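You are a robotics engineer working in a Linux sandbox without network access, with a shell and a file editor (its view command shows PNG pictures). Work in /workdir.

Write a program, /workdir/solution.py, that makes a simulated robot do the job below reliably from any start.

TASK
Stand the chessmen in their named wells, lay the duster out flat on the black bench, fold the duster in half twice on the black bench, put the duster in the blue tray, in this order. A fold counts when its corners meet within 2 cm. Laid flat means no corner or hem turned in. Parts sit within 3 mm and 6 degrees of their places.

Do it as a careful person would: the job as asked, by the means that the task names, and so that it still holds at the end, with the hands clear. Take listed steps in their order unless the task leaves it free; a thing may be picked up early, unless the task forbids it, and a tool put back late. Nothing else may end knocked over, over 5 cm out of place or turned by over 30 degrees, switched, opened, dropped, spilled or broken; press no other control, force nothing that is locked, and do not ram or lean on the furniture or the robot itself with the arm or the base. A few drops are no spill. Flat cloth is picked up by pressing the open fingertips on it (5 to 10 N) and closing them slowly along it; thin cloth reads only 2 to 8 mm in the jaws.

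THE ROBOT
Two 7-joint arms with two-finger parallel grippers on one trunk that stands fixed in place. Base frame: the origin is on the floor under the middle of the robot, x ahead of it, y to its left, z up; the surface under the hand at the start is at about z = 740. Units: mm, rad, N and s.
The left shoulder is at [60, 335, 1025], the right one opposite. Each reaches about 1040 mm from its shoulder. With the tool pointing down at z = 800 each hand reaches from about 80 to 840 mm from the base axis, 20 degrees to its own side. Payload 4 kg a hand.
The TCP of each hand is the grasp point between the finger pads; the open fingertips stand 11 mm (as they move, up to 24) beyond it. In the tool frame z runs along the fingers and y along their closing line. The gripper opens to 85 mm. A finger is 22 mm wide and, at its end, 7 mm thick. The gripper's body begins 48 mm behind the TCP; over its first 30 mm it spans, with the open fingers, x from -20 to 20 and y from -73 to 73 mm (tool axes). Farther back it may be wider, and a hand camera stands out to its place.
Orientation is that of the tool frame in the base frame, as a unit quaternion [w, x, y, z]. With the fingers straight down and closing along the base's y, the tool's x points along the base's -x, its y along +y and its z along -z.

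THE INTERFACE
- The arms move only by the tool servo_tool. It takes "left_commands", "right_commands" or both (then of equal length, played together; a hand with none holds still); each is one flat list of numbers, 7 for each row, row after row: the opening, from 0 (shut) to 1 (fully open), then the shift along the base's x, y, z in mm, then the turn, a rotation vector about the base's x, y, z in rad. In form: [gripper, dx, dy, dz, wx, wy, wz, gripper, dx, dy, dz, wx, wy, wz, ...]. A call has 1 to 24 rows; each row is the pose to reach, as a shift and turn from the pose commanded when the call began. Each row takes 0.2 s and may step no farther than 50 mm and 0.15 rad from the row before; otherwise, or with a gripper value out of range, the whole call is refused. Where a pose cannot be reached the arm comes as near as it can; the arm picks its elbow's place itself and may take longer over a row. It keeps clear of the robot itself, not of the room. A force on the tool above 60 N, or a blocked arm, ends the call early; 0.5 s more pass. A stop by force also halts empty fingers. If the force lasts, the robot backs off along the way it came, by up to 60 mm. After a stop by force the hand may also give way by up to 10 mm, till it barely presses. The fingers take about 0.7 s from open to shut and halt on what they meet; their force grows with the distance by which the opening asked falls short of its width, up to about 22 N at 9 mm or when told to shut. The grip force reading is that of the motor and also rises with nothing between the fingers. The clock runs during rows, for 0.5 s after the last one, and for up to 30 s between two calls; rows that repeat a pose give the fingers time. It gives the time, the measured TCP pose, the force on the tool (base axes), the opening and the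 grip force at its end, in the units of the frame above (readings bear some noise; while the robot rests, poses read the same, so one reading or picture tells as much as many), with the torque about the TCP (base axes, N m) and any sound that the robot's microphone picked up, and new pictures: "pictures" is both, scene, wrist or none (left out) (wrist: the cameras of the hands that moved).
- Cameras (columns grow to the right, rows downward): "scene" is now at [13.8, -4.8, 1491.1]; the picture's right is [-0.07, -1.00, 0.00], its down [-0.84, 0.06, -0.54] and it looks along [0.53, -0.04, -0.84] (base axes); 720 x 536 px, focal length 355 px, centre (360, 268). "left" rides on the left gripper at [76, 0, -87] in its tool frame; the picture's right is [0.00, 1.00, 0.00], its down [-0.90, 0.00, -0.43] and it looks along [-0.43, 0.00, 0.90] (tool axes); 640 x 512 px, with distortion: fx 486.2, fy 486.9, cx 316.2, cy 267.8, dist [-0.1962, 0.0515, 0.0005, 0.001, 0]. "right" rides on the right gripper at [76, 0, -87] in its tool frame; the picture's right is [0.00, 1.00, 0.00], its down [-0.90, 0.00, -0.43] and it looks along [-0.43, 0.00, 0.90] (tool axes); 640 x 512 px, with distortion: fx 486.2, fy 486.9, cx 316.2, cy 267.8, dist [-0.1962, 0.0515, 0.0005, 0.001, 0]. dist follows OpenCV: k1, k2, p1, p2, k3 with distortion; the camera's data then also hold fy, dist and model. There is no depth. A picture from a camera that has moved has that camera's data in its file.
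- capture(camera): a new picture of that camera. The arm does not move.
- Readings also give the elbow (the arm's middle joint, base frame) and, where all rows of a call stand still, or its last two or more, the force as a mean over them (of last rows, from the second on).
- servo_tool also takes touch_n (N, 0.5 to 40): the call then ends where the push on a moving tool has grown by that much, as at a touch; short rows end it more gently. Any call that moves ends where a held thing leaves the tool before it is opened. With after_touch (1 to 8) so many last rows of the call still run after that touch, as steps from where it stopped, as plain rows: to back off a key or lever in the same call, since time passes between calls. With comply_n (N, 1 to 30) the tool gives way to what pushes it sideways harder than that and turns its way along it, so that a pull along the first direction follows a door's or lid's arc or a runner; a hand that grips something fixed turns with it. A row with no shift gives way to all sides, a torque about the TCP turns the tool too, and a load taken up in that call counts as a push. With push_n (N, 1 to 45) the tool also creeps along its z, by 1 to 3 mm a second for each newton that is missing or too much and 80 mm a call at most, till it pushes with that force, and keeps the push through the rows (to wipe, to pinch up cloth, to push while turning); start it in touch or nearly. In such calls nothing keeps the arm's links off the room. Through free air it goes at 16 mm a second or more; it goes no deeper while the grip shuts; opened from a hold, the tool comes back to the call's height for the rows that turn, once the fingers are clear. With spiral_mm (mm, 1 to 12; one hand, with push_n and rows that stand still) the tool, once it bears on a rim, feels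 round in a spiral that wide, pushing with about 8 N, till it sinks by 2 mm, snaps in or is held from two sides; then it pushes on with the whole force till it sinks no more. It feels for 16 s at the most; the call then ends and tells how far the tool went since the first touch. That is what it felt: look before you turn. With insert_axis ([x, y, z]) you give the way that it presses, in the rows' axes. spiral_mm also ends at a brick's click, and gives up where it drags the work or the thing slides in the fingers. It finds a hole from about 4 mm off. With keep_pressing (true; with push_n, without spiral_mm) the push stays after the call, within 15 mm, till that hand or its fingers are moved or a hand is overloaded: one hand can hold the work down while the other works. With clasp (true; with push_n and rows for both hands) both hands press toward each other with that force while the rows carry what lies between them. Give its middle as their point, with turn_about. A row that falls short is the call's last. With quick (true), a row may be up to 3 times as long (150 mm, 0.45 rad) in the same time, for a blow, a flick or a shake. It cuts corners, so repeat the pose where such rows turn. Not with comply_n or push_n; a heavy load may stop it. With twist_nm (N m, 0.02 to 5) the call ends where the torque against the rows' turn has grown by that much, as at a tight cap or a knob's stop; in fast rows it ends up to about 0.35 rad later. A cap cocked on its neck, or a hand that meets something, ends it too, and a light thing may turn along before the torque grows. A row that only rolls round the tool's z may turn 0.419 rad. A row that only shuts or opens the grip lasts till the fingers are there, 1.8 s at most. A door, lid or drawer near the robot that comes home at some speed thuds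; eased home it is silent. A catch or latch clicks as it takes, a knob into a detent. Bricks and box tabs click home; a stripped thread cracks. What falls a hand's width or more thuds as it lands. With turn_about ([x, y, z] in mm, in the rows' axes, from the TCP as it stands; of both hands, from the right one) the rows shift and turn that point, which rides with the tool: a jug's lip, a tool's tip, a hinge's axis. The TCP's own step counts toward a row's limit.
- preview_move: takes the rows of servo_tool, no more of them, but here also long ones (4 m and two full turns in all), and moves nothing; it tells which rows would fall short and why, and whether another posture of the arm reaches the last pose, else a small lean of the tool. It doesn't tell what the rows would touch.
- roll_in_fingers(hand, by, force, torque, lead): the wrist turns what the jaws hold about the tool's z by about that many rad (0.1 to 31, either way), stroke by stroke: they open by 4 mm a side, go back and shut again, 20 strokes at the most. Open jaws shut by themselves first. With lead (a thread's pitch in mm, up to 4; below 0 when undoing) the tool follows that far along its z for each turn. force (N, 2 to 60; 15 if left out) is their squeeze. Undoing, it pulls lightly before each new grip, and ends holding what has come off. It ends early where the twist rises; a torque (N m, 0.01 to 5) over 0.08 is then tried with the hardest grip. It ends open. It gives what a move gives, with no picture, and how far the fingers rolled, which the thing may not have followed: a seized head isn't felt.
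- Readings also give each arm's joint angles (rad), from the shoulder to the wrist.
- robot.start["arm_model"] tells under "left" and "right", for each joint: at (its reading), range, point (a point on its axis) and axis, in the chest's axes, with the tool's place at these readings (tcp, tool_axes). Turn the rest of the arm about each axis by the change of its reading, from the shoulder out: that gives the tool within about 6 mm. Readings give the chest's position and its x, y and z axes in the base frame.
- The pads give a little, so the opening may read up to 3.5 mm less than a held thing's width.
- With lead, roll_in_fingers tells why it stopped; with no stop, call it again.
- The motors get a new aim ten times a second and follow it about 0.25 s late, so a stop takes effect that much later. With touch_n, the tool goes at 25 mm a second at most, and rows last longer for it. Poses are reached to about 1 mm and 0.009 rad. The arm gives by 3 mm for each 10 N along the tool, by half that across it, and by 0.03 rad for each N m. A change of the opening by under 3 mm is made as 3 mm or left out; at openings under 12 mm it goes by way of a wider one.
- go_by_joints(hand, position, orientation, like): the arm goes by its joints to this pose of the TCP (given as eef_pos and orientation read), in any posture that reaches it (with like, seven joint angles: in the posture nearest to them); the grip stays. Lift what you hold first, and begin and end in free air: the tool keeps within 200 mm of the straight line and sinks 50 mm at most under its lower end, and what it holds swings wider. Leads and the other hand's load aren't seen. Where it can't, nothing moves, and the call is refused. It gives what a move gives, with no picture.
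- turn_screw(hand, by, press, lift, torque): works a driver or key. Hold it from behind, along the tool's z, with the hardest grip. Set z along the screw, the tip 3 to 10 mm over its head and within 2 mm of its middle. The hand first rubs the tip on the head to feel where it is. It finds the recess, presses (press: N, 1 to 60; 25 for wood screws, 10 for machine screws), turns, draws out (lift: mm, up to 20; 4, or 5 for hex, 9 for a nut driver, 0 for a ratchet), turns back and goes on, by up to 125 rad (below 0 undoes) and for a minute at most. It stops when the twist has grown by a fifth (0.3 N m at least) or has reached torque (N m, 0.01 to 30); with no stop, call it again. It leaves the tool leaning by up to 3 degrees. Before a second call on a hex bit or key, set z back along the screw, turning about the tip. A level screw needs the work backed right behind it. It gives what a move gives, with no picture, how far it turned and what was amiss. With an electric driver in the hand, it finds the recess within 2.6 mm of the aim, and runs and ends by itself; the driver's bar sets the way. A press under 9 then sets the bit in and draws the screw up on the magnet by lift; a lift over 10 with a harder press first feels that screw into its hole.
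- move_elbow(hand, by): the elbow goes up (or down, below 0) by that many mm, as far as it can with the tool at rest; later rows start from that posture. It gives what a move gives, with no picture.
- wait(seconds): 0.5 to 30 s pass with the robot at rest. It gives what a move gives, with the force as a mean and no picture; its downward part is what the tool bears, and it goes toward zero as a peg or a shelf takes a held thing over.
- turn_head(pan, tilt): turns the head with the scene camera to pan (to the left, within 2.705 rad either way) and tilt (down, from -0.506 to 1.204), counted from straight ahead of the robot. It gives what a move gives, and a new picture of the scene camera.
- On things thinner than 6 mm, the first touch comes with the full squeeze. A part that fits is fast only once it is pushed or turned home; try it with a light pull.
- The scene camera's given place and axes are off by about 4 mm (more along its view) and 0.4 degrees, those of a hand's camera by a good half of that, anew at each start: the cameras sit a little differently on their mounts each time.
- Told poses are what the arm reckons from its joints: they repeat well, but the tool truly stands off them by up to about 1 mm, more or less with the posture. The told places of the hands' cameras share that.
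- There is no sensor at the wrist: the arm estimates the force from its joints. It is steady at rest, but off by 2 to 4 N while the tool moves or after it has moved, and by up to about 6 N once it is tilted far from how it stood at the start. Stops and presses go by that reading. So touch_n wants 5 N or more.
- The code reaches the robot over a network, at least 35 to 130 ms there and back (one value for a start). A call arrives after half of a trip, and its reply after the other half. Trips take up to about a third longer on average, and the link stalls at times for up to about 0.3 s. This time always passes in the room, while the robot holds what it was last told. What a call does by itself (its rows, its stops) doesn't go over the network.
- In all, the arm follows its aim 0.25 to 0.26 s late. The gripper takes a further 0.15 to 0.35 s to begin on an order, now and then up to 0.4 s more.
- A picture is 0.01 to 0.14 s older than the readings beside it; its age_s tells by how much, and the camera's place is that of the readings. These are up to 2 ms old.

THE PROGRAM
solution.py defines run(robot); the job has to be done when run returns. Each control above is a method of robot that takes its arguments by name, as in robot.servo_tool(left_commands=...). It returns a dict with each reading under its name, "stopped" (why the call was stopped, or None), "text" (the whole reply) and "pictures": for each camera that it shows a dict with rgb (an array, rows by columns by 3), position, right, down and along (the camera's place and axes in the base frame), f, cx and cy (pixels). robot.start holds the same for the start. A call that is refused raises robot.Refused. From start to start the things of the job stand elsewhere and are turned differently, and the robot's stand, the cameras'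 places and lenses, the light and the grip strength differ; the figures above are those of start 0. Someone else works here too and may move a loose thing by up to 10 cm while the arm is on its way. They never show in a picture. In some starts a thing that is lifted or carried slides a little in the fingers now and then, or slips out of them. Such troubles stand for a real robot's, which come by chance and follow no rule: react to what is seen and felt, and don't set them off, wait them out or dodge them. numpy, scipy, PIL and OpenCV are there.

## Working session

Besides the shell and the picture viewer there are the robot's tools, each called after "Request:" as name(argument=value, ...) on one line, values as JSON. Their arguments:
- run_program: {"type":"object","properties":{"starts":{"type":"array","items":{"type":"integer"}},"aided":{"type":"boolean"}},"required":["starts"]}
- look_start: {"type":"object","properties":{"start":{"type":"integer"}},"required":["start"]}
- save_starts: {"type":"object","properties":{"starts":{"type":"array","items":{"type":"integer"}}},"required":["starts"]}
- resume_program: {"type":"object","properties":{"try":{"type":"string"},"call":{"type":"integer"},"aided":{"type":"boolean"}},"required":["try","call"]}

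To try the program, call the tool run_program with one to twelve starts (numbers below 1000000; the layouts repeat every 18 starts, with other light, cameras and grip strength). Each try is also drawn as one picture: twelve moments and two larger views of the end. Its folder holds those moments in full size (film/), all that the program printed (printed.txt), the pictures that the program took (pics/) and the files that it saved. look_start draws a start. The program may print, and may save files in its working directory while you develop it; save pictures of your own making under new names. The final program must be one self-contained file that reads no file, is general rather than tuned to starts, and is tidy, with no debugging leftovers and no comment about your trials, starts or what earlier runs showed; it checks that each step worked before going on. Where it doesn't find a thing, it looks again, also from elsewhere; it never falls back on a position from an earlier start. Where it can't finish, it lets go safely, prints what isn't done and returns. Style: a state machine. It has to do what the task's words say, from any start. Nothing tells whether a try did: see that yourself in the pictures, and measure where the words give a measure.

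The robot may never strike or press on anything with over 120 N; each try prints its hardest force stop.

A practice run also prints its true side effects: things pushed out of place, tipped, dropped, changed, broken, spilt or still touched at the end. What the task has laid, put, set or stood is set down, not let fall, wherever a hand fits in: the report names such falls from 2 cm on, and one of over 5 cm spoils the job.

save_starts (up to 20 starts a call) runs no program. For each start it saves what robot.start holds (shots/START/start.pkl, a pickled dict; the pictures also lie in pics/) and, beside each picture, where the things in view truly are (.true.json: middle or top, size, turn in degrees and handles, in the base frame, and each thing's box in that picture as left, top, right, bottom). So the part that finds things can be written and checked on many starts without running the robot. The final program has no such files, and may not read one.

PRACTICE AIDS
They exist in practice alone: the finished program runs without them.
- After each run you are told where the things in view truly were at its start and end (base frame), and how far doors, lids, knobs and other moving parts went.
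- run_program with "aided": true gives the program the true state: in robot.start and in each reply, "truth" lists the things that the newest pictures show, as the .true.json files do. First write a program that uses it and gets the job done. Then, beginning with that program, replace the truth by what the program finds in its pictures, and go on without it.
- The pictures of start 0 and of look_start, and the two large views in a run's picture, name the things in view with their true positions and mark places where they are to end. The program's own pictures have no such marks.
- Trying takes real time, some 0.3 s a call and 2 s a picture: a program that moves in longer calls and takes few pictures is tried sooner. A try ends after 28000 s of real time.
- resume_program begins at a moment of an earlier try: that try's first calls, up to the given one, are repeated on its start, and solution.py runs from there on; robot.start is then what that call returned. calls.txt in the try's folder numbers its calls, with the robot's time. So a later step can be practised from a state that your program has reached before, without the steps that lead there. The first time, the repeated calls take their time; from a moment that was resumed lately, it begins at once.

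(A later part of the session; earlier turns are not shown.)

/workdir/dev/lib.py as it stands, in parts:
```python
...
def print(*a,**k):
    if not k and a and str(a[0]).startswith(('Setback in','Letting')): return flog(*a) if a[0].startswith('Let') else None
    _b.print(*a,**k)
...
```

View /workdir/pics/b.png

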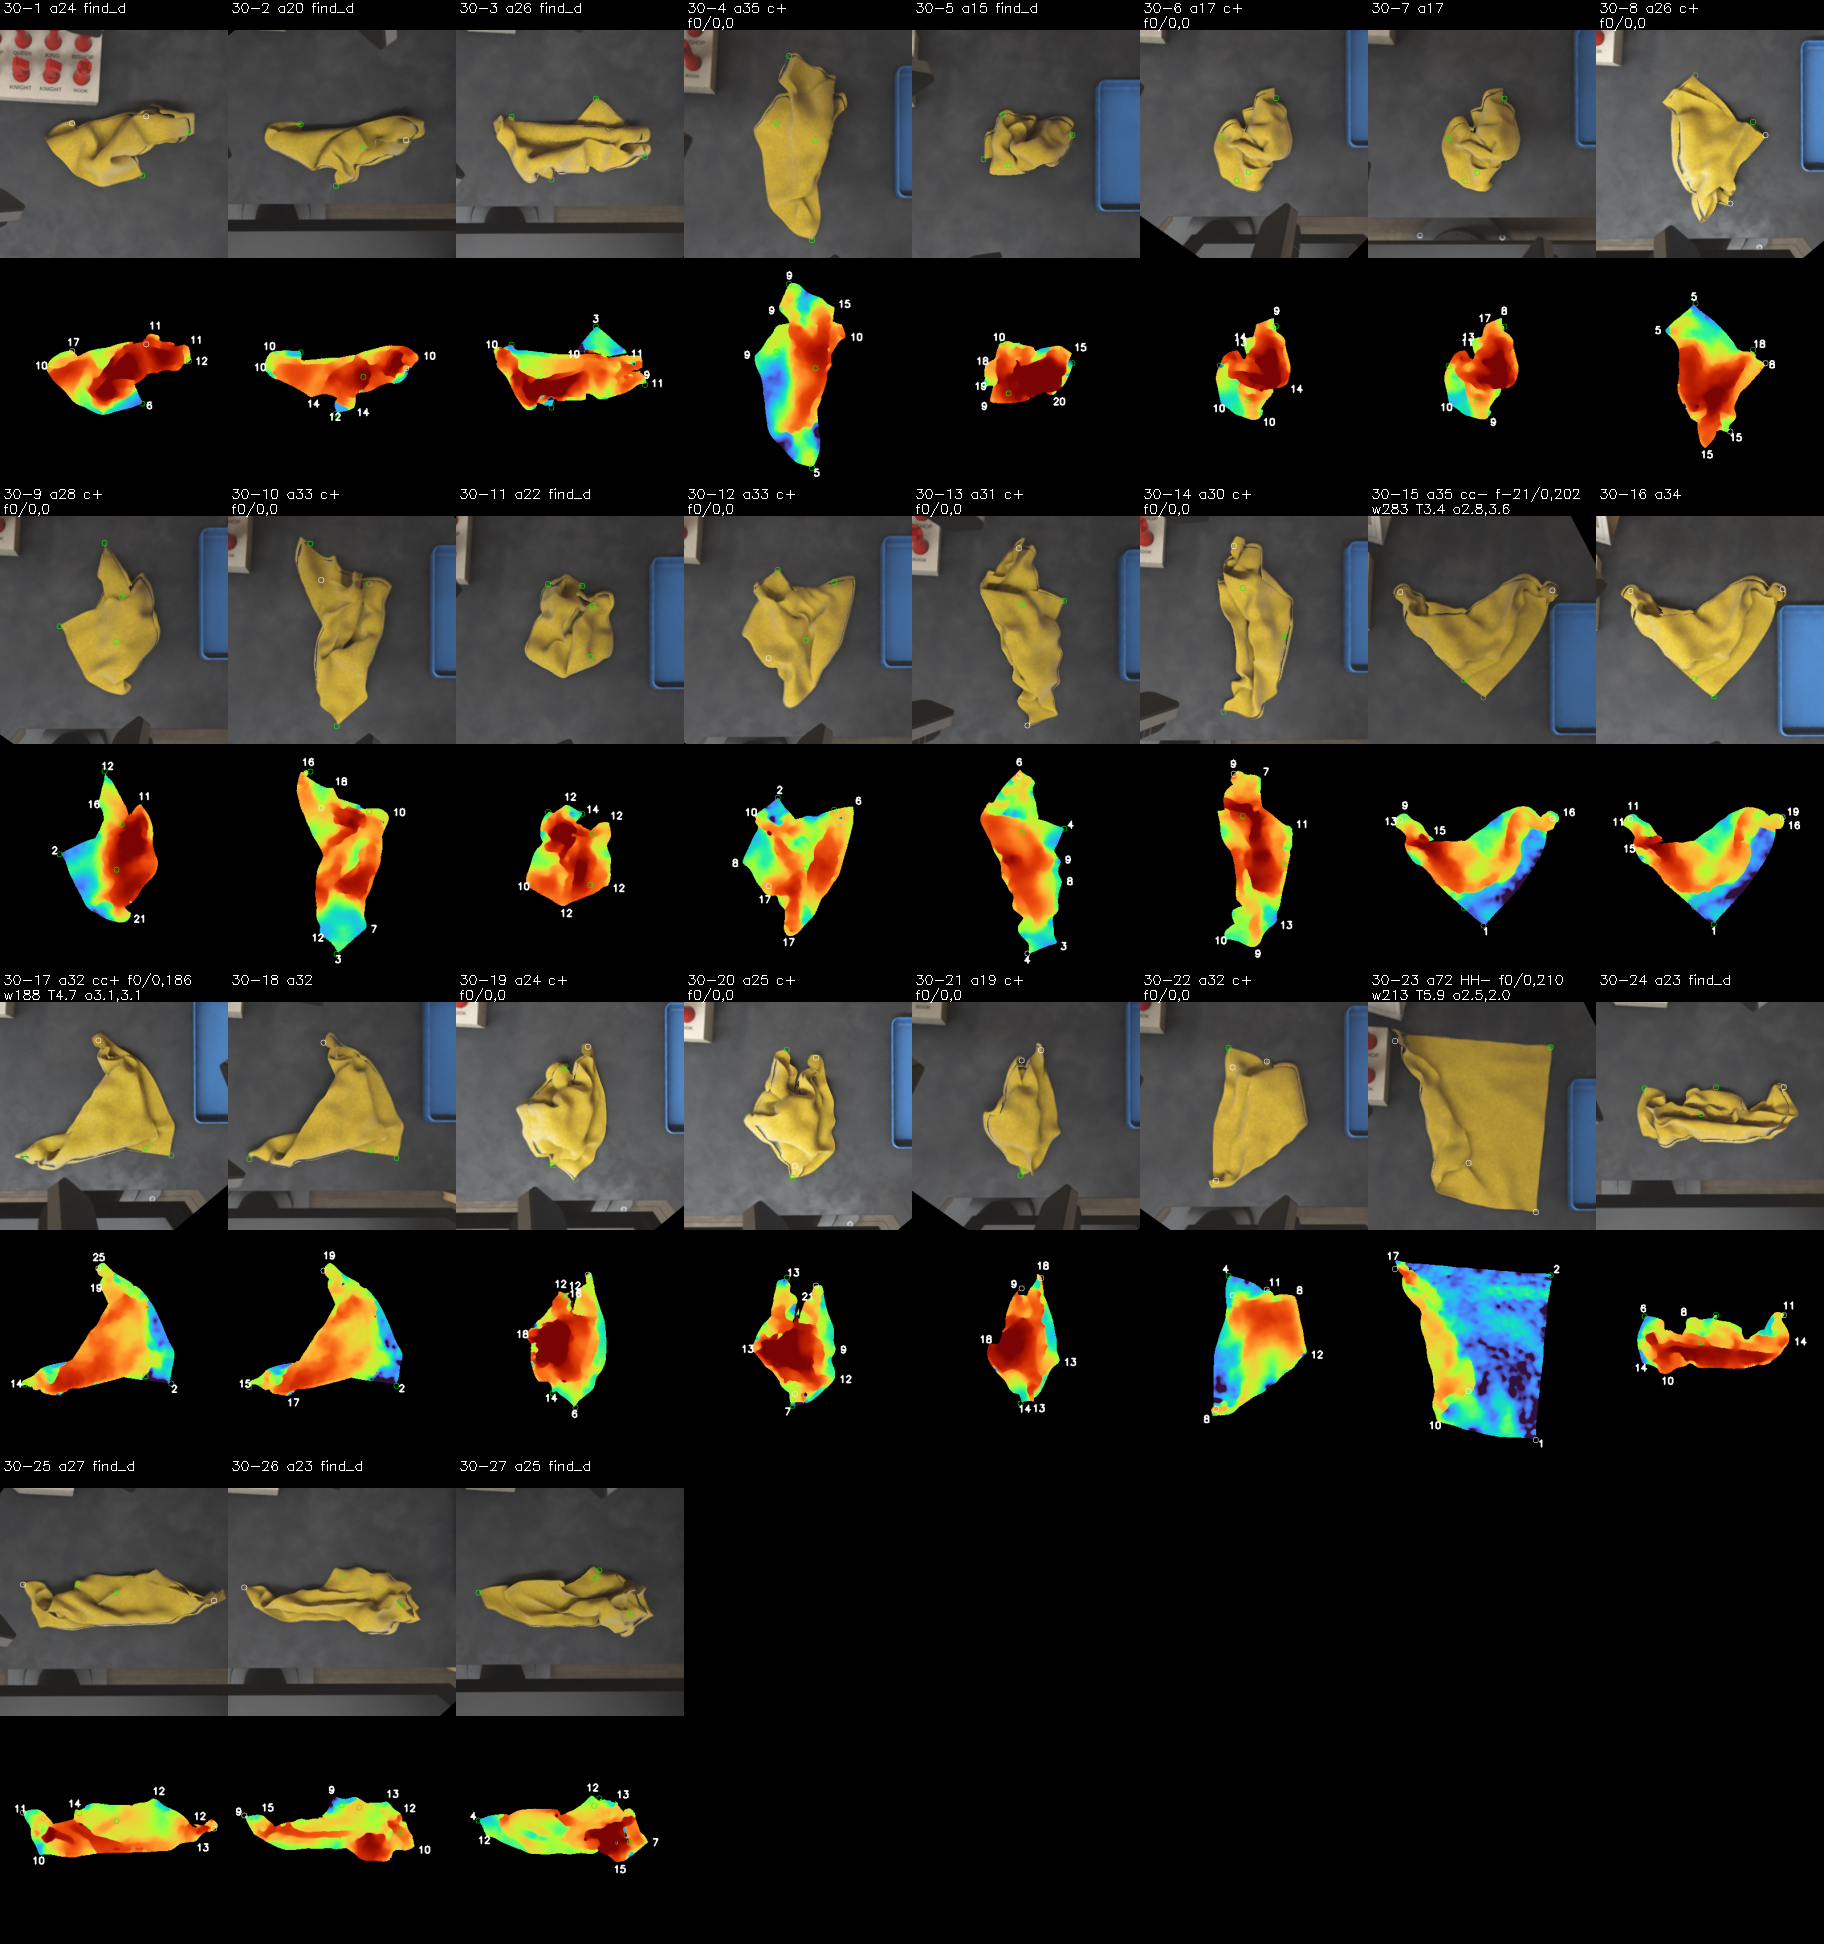

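```bash
cd /workdir && sed -n 243,256p runs/061_start30/log.txt | cut -c1-280; sed -n 325,336p runs/061_start30/trace.txt | cut -c1-230;  sed -n 336,348p runs/061_start30/log.txt | cut -c1-280; sed -n 462,472p runs/061_start30/trace.txt | cut -c1-230; python3 - <<'E'
import pickle
d=pickle.load(open('/workdir/shots/12/start.pkl','rb'))
for k in('left','right'):
    m=d['arm_model'][k]; print(k,[ (j['range']) for j in (m['joints'] if 'joints' in m else m.values()) if isinstance(j,dict) and 'range' in j])
E
grep -h "^short" runs/05[3-9]*/log.txt runs/06*/log.txt | cut -c1-200
```

```text
  untidy 0 [0.15, 17.36, 3.55, 4.66, 6.03, 3.3, 72.51] [294.7, 102.0, 239.2, 164.8]
STATE spread t 500.6 rt 981.02
 spread 12.27 3.96 cc+ ([262.0, -180.0], 5.4) ([488.0, -236.0], 10.0)
  elbow left [131.0, 54.0, 1333.9] [152.1, 65.8, 1339.0] [182.3, 82.6, 1338.9]
  elbow right [252.0, -217.0, 1381.9] [252.0, -217.0, 1381.9] [265.9, -268.4, 1386.1]
  moved? 0.0 147915
  pinched left [297.7, -161.4] 56 2.5
  pinched right [490.9, -196.0] 56 2.0
short left [321.6, -163.7, 973.6] [531.2, -85.9, 1146.1] [-1.8, -16.9, -70.7] [1.2, 0.7, 0.3, 1.2, -0.2, 1.3, -1.4] None
SETBACK Setback('the left hand did not arrive: out of reach') t 523.7 call 329
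short left [321.5, -164.3, 992.9] [255.3, -73.5, 794.0] [0.1, 0.1, -0.0] [1.2, 0.6, 0.3, 1.1, -0.2, 1.4, -1.4] None
Letting go on the spot: the left hand did not arrive: out of reach.
STATE find_duster t 551.4 rt 1156.92
stand seen [561.0, 93.0, 1.5] 0.5
325 515.5 servo_t |l 297.9 -161.2 764.9 F 0.6 0.0 0.0 o 56.0 q 1.2 0.9 0.2 1.5 -0.2 0.8 -1.4 |r 490.6 -196.3 765.9 F -0.8 -1.8 -1.2 o 56.0 q 0.5 0.7 0.3 1.9 -0.4 0.6 1.5 
326 517.7 servo_t push_n=7.0 |l 298.5 -162.9 760.5 F 0.1 0.5 6.6 o 56.8 q 1.2 0.9 0.2 1.5 -0.2 0.8 -1.4 |r 491.3 -196.1 762.4 F 0.5 -1.0 7.0 o 56.3 q 0.5 0.7 0.3 1.8 -0.4 0.6 1.5 
327 519.6 servo_t push_n=7.0 |l 315.7 -166.9 765.6 F 0.5 -1.5 8.6 o 3.1 q 1.2 0.9 0.2 1.4 -0.2 0.8 -1.4 |r 467.7 -191.1 768.7 F 3.8 -2.4 11.0 o 6.7 q 0.5 0.7 0.3 1.9 -0.4 0.5 1.5 
328 521.2 servo_t |l 314.5 -164.3 789.4 F 0.8 -0.4 -2.2 o 2.5 q 1.2 0.9 0.2 1.4 -0.2 0.9 -1.4 |r 463.3 -191.3 792.9 F 1.1 -2.0 -1.0 o 2.0 q 0.5 0.6 0.3 1.9 -0.3 0.6 1.5 
329 523.7 servo_t |l 321.6 -163.7 973.6 F 1.2 0.4 0.7 o 2.5 q 1.2 0.7 0.3 1.2 -0.2 1.3 -1.4 |r 475.2 -196.7 1002.5 F 0.8 -1.2 0.0 o 2.0 q 0.6 0.4 0.4 1.6 -0.1 1.2 1.3 
330 525.3 servo_t |l 321.5 -164.3 992.9 F 0.5 1.1 -0.1 o 2.5 q 1.2 0.6 0.3 1.1 -0.2 1.4 -1.4 |r 474.8 -196.5 1014.2 F 1.1 -1.3 -0.5 o 2.0 q 0.4 0.3 0.2 1.6 -0.1 1.3 1.2 
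331 534.8 servo_t touch_n=7 |l 323.0 -165.0 771.1 F 2.5 -0.4 6.4 o 2.5 q 1.2 0.9 0.2 1.4 -0.2 0.8 -1.4 |r 474.3 -196.4 1012.2 F -1.4 -0.6 -4.8 o 2.8 q 0.4 0.3 0.2 1.6 -0.1 1.3 1.2 
332 536.4 servo_t |l 323.1 -165.2 770.8 F -0.8 1.1 0.1 o 22.4 q 1.2 0.9 0.2 1.4 -0.2 0.8 -1.4 |r 475.1 -196.5 1014.0 F 0.1 -1.4 -1.5 o 2.5 q 0.4 0.3 0.2 1.6 -0.1 1.3 1.2 
333 546.8 servo_t touch_n=7 |l 323.1 -165.1 770.9 F -0.7 0.9 0.2 o 22.4 q 1.2 0.9 0.2 1.4 -0.2 0.8 -1.4 |r 475.9 -196.2 780.5 F 1.1 0.4 -1.0 o 2.5 q 0.4 0.7 0.1 1.9 -0.1 0.6 1.3 stopped in row 24 (right hand): the force on the too
334 548.0 servo_t |l 323.2 -165.1 770.9 F -0.7 0.9 0.1 o 22.4 q 1.2 0.9 0.2 1.4 -0.2 0.8 -1.4 |r 475.1 -196.2 780.8 F 1.0 0.2 -1.1 o 22.4 q 0.4 0.7 0.1 1.9 -0.1 0.6 1.3 
335 551.4 servo_t |l 262.3 -152.9 914.7 F 0.4 0.2 0.3 o 22.4 q 1.3 0.6 0.2 1.4 -0.1 1.1 -1.5 |r 535.0 -208.3 915.2 F 0.0 -2.4 0.5 o 22.4 q 0.4 0.5 0.2 1.6 -0.1 1.0 1.3 
336 556.8 servo_t |l 380.1 560.0 1060.3 F 0.1 -0.7 0.3 o 22.4 q -0.6 0.2 0.0 1.6 -0.0 1.4 2.2 |r 535.0 -208.4 915.1 F -0.5 -2.8 0.3 o 22.4 q 0.4 0.5 0.2 1.6 -0.1 1.0 1.3 
  untidy 0 [3.19, 20.87, 2.84, 3.14, 7.12, 3.17, 74.91] [63.4, 207.5, 185.4, 328.1]
STATE spread t 793.0 rt 1914.77
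 spread 9.79 3.95 cc+ ([253.0, -164.0], 3.0) ([491.0, -252.0], 9.9)
  elbow right [235.2, -168.0, 1371.7] [241.9, -218.8, 1387.0] [256.5, -278.8, 1393.1]
  moved? 0.0 68666
  pinched left [293.2, -166.0] 56 2.5
  pinched right [475.5, -214.8] 56 3.6
short left [311.9, -167.0, 987.0] [531.2, -81.6, 1146.1] [-5.7, -15.5, -40.1] [1.0, 0.6, -0.2, 1.1, 0.1, 1.4, -1.1] None
SETBACK Setback('the left hand did not arrive: out of reach') t 811.1 call 466
short left [311.9, -167.0, 993.2] [254.3, -66.2, 794.0] [0.1, -0.2, -0.0] [1.0, 0.6, -0.2, 1.1, 0.1, 1.4, -1.1] None
Letting go on the spot: the left hand did not arrive: out of reach.
STATE find_duster t 833.6 rt 2062.89
stand seen [561.0, 93.0, 1.5] 0.49
462 803.9 servo_t |l 293.0 -165.6 765.5 F 0.5 -0.2 2.1 o 56.0 q 1.1 0.9 -0.1 1.5 0.1 0.8 -1.2 |r 475.1 -214.9 765.2 F 1.9 -1.0 -0.1 o 56.3 q 0.5 0.7 0.3 1.9 -0.4 0.6 -1.1 
463 806.0 servo_t push_n=7.0 |l 293.2 -166.6 761.6 F -0.2 1.0 6.7 o 56.3 q 1.1 0.9 -0.1 1.5 0.1 0.8 -1.2 |r 475.7 -214.2 761.2 F 0.1 1.2 7.3 o 56.8 q 0.5 0.7 0.3 1.9 -0.4 0.6 -1.0 
464 808.0 servo_t push_n=7.0 |l 299.2 -168.5 765.8 F -0.6 1.2 7.5 o 2.5 q 1.0 0.9 -0.1 1.5 0.1 0.8 -1.2 |r 456.0 -207.8 766.3 F 1.9 -1.1 6.9 o 3.9 q 0.5 0.7 0.3 2.0 -0.4 0.5 -1.1 
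465 809.3 servo_t |l 298.9 -167.2 791.7 F -1.6 0.0 -1.0 o 2.5 q 1.0 0.8 -0.1 1.4 0.1 0.9 -1.2 |r 453.5 -209.0 791.6 F -0.4 0.1 0.9 o 3.6 q 0.6 0.6 0.4 2.0 -0.4 0.6 -1.1 
466 811.1 servo_t |l 311.9 -167.0 987.0 F -0.2 -0.1 -0.4 o 2.5 q 1.0 0.6 -0.2 1.1 0.1 1.4 -1.1 |r 467.2 -214.6 1004.1 F 1.0 -2.3 0.0 o 3.6 q 0.7 0.3 0.5 1.6 -0.2 1.2 -1.3 
467 812.3 servo_t |l 311.9 -167.0 993.2 F 0.5 0.8 -1.1 o 2.5 q 1.0 0.6 -0.2 1.1 0.1 1.4 -1.1 |r 467.9 -214.5 1014.0 F 0.7 -1.8 -1.3 o 3.6 q 0.6 0.3 0.4 1.6 -0.1 1.2 -1.4 
468 817.8 servo_t touch_n=7 |l 313.6 -166.9 884.0 F 1.0 -0.5 2.3 o 2.5 q 1.0 0.7 -0.1 1.3 0.1 1.1 -1.1 |r 465.2 -214.4 1011.5 F 0.9 -1.2 -2.5 o 3.6 q 0.6 0.3 0.4 1.6 -0.1 1.3 -1.4 stopped in row 13 (left hand): the force on the to
469 818.9 servo_t |l 311.3 -166.8 884.0 F 1.0 0.3 0.4 o 22.4 q 1.0 0.7 -0.1 1.3 0.1 1.1 -1.1 |r 465.7 -214.5 1012.2 F 1.8 -1.3 -1.4 o 3.6 q 0.6 0.3 0.4 1.6 -0.1 1.2 -1.4 
470 829.7 servo_t touch_n=7 |l 311.4 -166.8 884.2 F 0.2 0.1 0.1 o 22.4 q 1.0 0.7 -0.1 1.3 0.1 1.1 -1.1 |r 465.8 -215.1 776.7 F 2.4 -0.5 2.7 o 3.6 q 0.4 0.7 0.1 1.9 -0.2 0.6 -1.4 stopped in row 24 (right hand): the force on the too
471 831.1 servo_t |l 311.4 -166.8 884.2 F 0.3 0.2 0.2 o 22.4 q 1.0 0.7 -0.1 1.3 0.1 1.1 -1.1 |r 465.7 -214.9 776.0 F 3.4 -0.6 0.8 o 23.5 q 0.4 0.7 0.1 1.9 -0.2 0.6 -1.4 
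472 833.6 servo_t |l 255.5 -149.4 915.9 F 0.1 -0.6 0.8 o 22.4 q 1.1 0.6 -0.2 1.4 0.1 1.1 -1.2 |r 522.7 -232.0 915.8 F 0.0 -2.0 -0.6 o 23.5 q 0.3 0.5 0.2 1.6 -0.1 1.0 -1.3 
left []
right []
short left [466.6, 450.5, 908.3] [468.0, 450.0, 911.7] [1.6, 0.1, 6.8] [0.4, 1.4, 2.1, 1.8, 1.9, -2.1, -3.1] None
short left [580.9, -52.7, 826.8] [584.1, 15.6, 1144.5] [-6.4, -9.5, 10.9] [0.2, 1.3, -1.4, 0.9, 1.3, 1.6, -2.4] stopped in row 3 (left hand): the arm was blocked (hand on the other arm); the commanded
short left [381.5, 536.0, 1035.8] [383.7, 532.8, 1053.9] [2.5, 1.6, -0.5] [-1.5, 0.4, -1.2, 1.6, 0.4, 1.3, 1.6] None
short left [374.1, -136.5, 910.9] [374.2, -135.7, 934.0] [-3.2, -0.1, 0.2] [1.0, 0.7, 0.0, 1.2, 0.0, 1.2, -1.0] None
short left [580.1, -42.6, 784.2] [574.6, -42.1, 807.9] [-10.7, -1.0, 0.2] [0.7, 1.0, 0.3, 1.2, -0.4, 1.0, -2.0] stopped in row 3 (left hand): the held thing left the tool; the commanded pose is now th
short left [313.3, -59.8, 1130.0] [324.4, -61.7, 1144.0] [0.5, -0.2, -41.0] [0.9, 0.4, -0.2, 1.1, 0.1, 1.6, 0.6] stopped in row 14 (left hand): the force on the tool passed its limit at 60 N (the read
short left [400.9, 226.8, 921.8] [369.0, 126.4, 870.7] [-0.3, 4.4, -4.5] [0.1, 0.2, -0.2, 2.0, 0.1, 0.8, -0.4] None
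short right [590.8, -228.7, 902.9] [329.6, -99.5, 1067.5] [-32.4, -21.5, 31.3] [-0.0, 0.7, -0.3, 1.4, 0.1, 1.1, -1.8] stopped in row 5 (right hand): the force on the tool passed its limit at 60 N (the
short left [321.6, -163.7, 973.6] [531.2, -85.9, 1146.1] [-1.8, -16.9, -70.7] [1.2, 0.7, 0.3, 1.2, -0.2, 1.3, -1.4] None
short left [321.5, -164.3, 992.9] [255.3, -73.5, 794.0] [0.1, 0.1, -0.0] [1.2, 0.6, 0.3, 1.1, -0.2, 1.4, -1.4] None
short left [311.9, -167.0, 987.0] [531.2, -81.6, 1146.1] [-5.7, -15.5, -40.1] [1.0, 0.6, -0.2, 1.1, 0.1, 1.4, -1.1] None
short left [311.9, -167.0, 993.2] [254.3, -66.2, 794.0] [0.1, -0.2, -0.0] [1.0, 0.6, -0.2, 1.1, 0.1, 1.4, -1.1] None
short left [432.8, 313.8, 847.0] [559.7, 222.9, 871.1] [-0.2, -0.3, 19.7] [0.0, 0.5, -0.1, 1.9, 0.1, 0.8, 0.2] stopped in row 4 (left hand): the held thing left the tool; the commanded pose is now the
short left [512.5, 255.6, 859.9] [559.2, 222.0, 870.9] [0.1, -0.0, 6.9] [0.1, 0.6, -0.0, 1.6, 0.0, 1.0, -0.1] stopped in row 6 (left hand): the held thing left the tool; the commanded pose is now the 
short left [181.3, -60.4, 1068.7] [172.4, -60.5, 1067.5] [-0.2, -1.8, 0.8] [1.4, 0.2, -0.4, 1.7, 0.7, 1.3, -2.1] None
```

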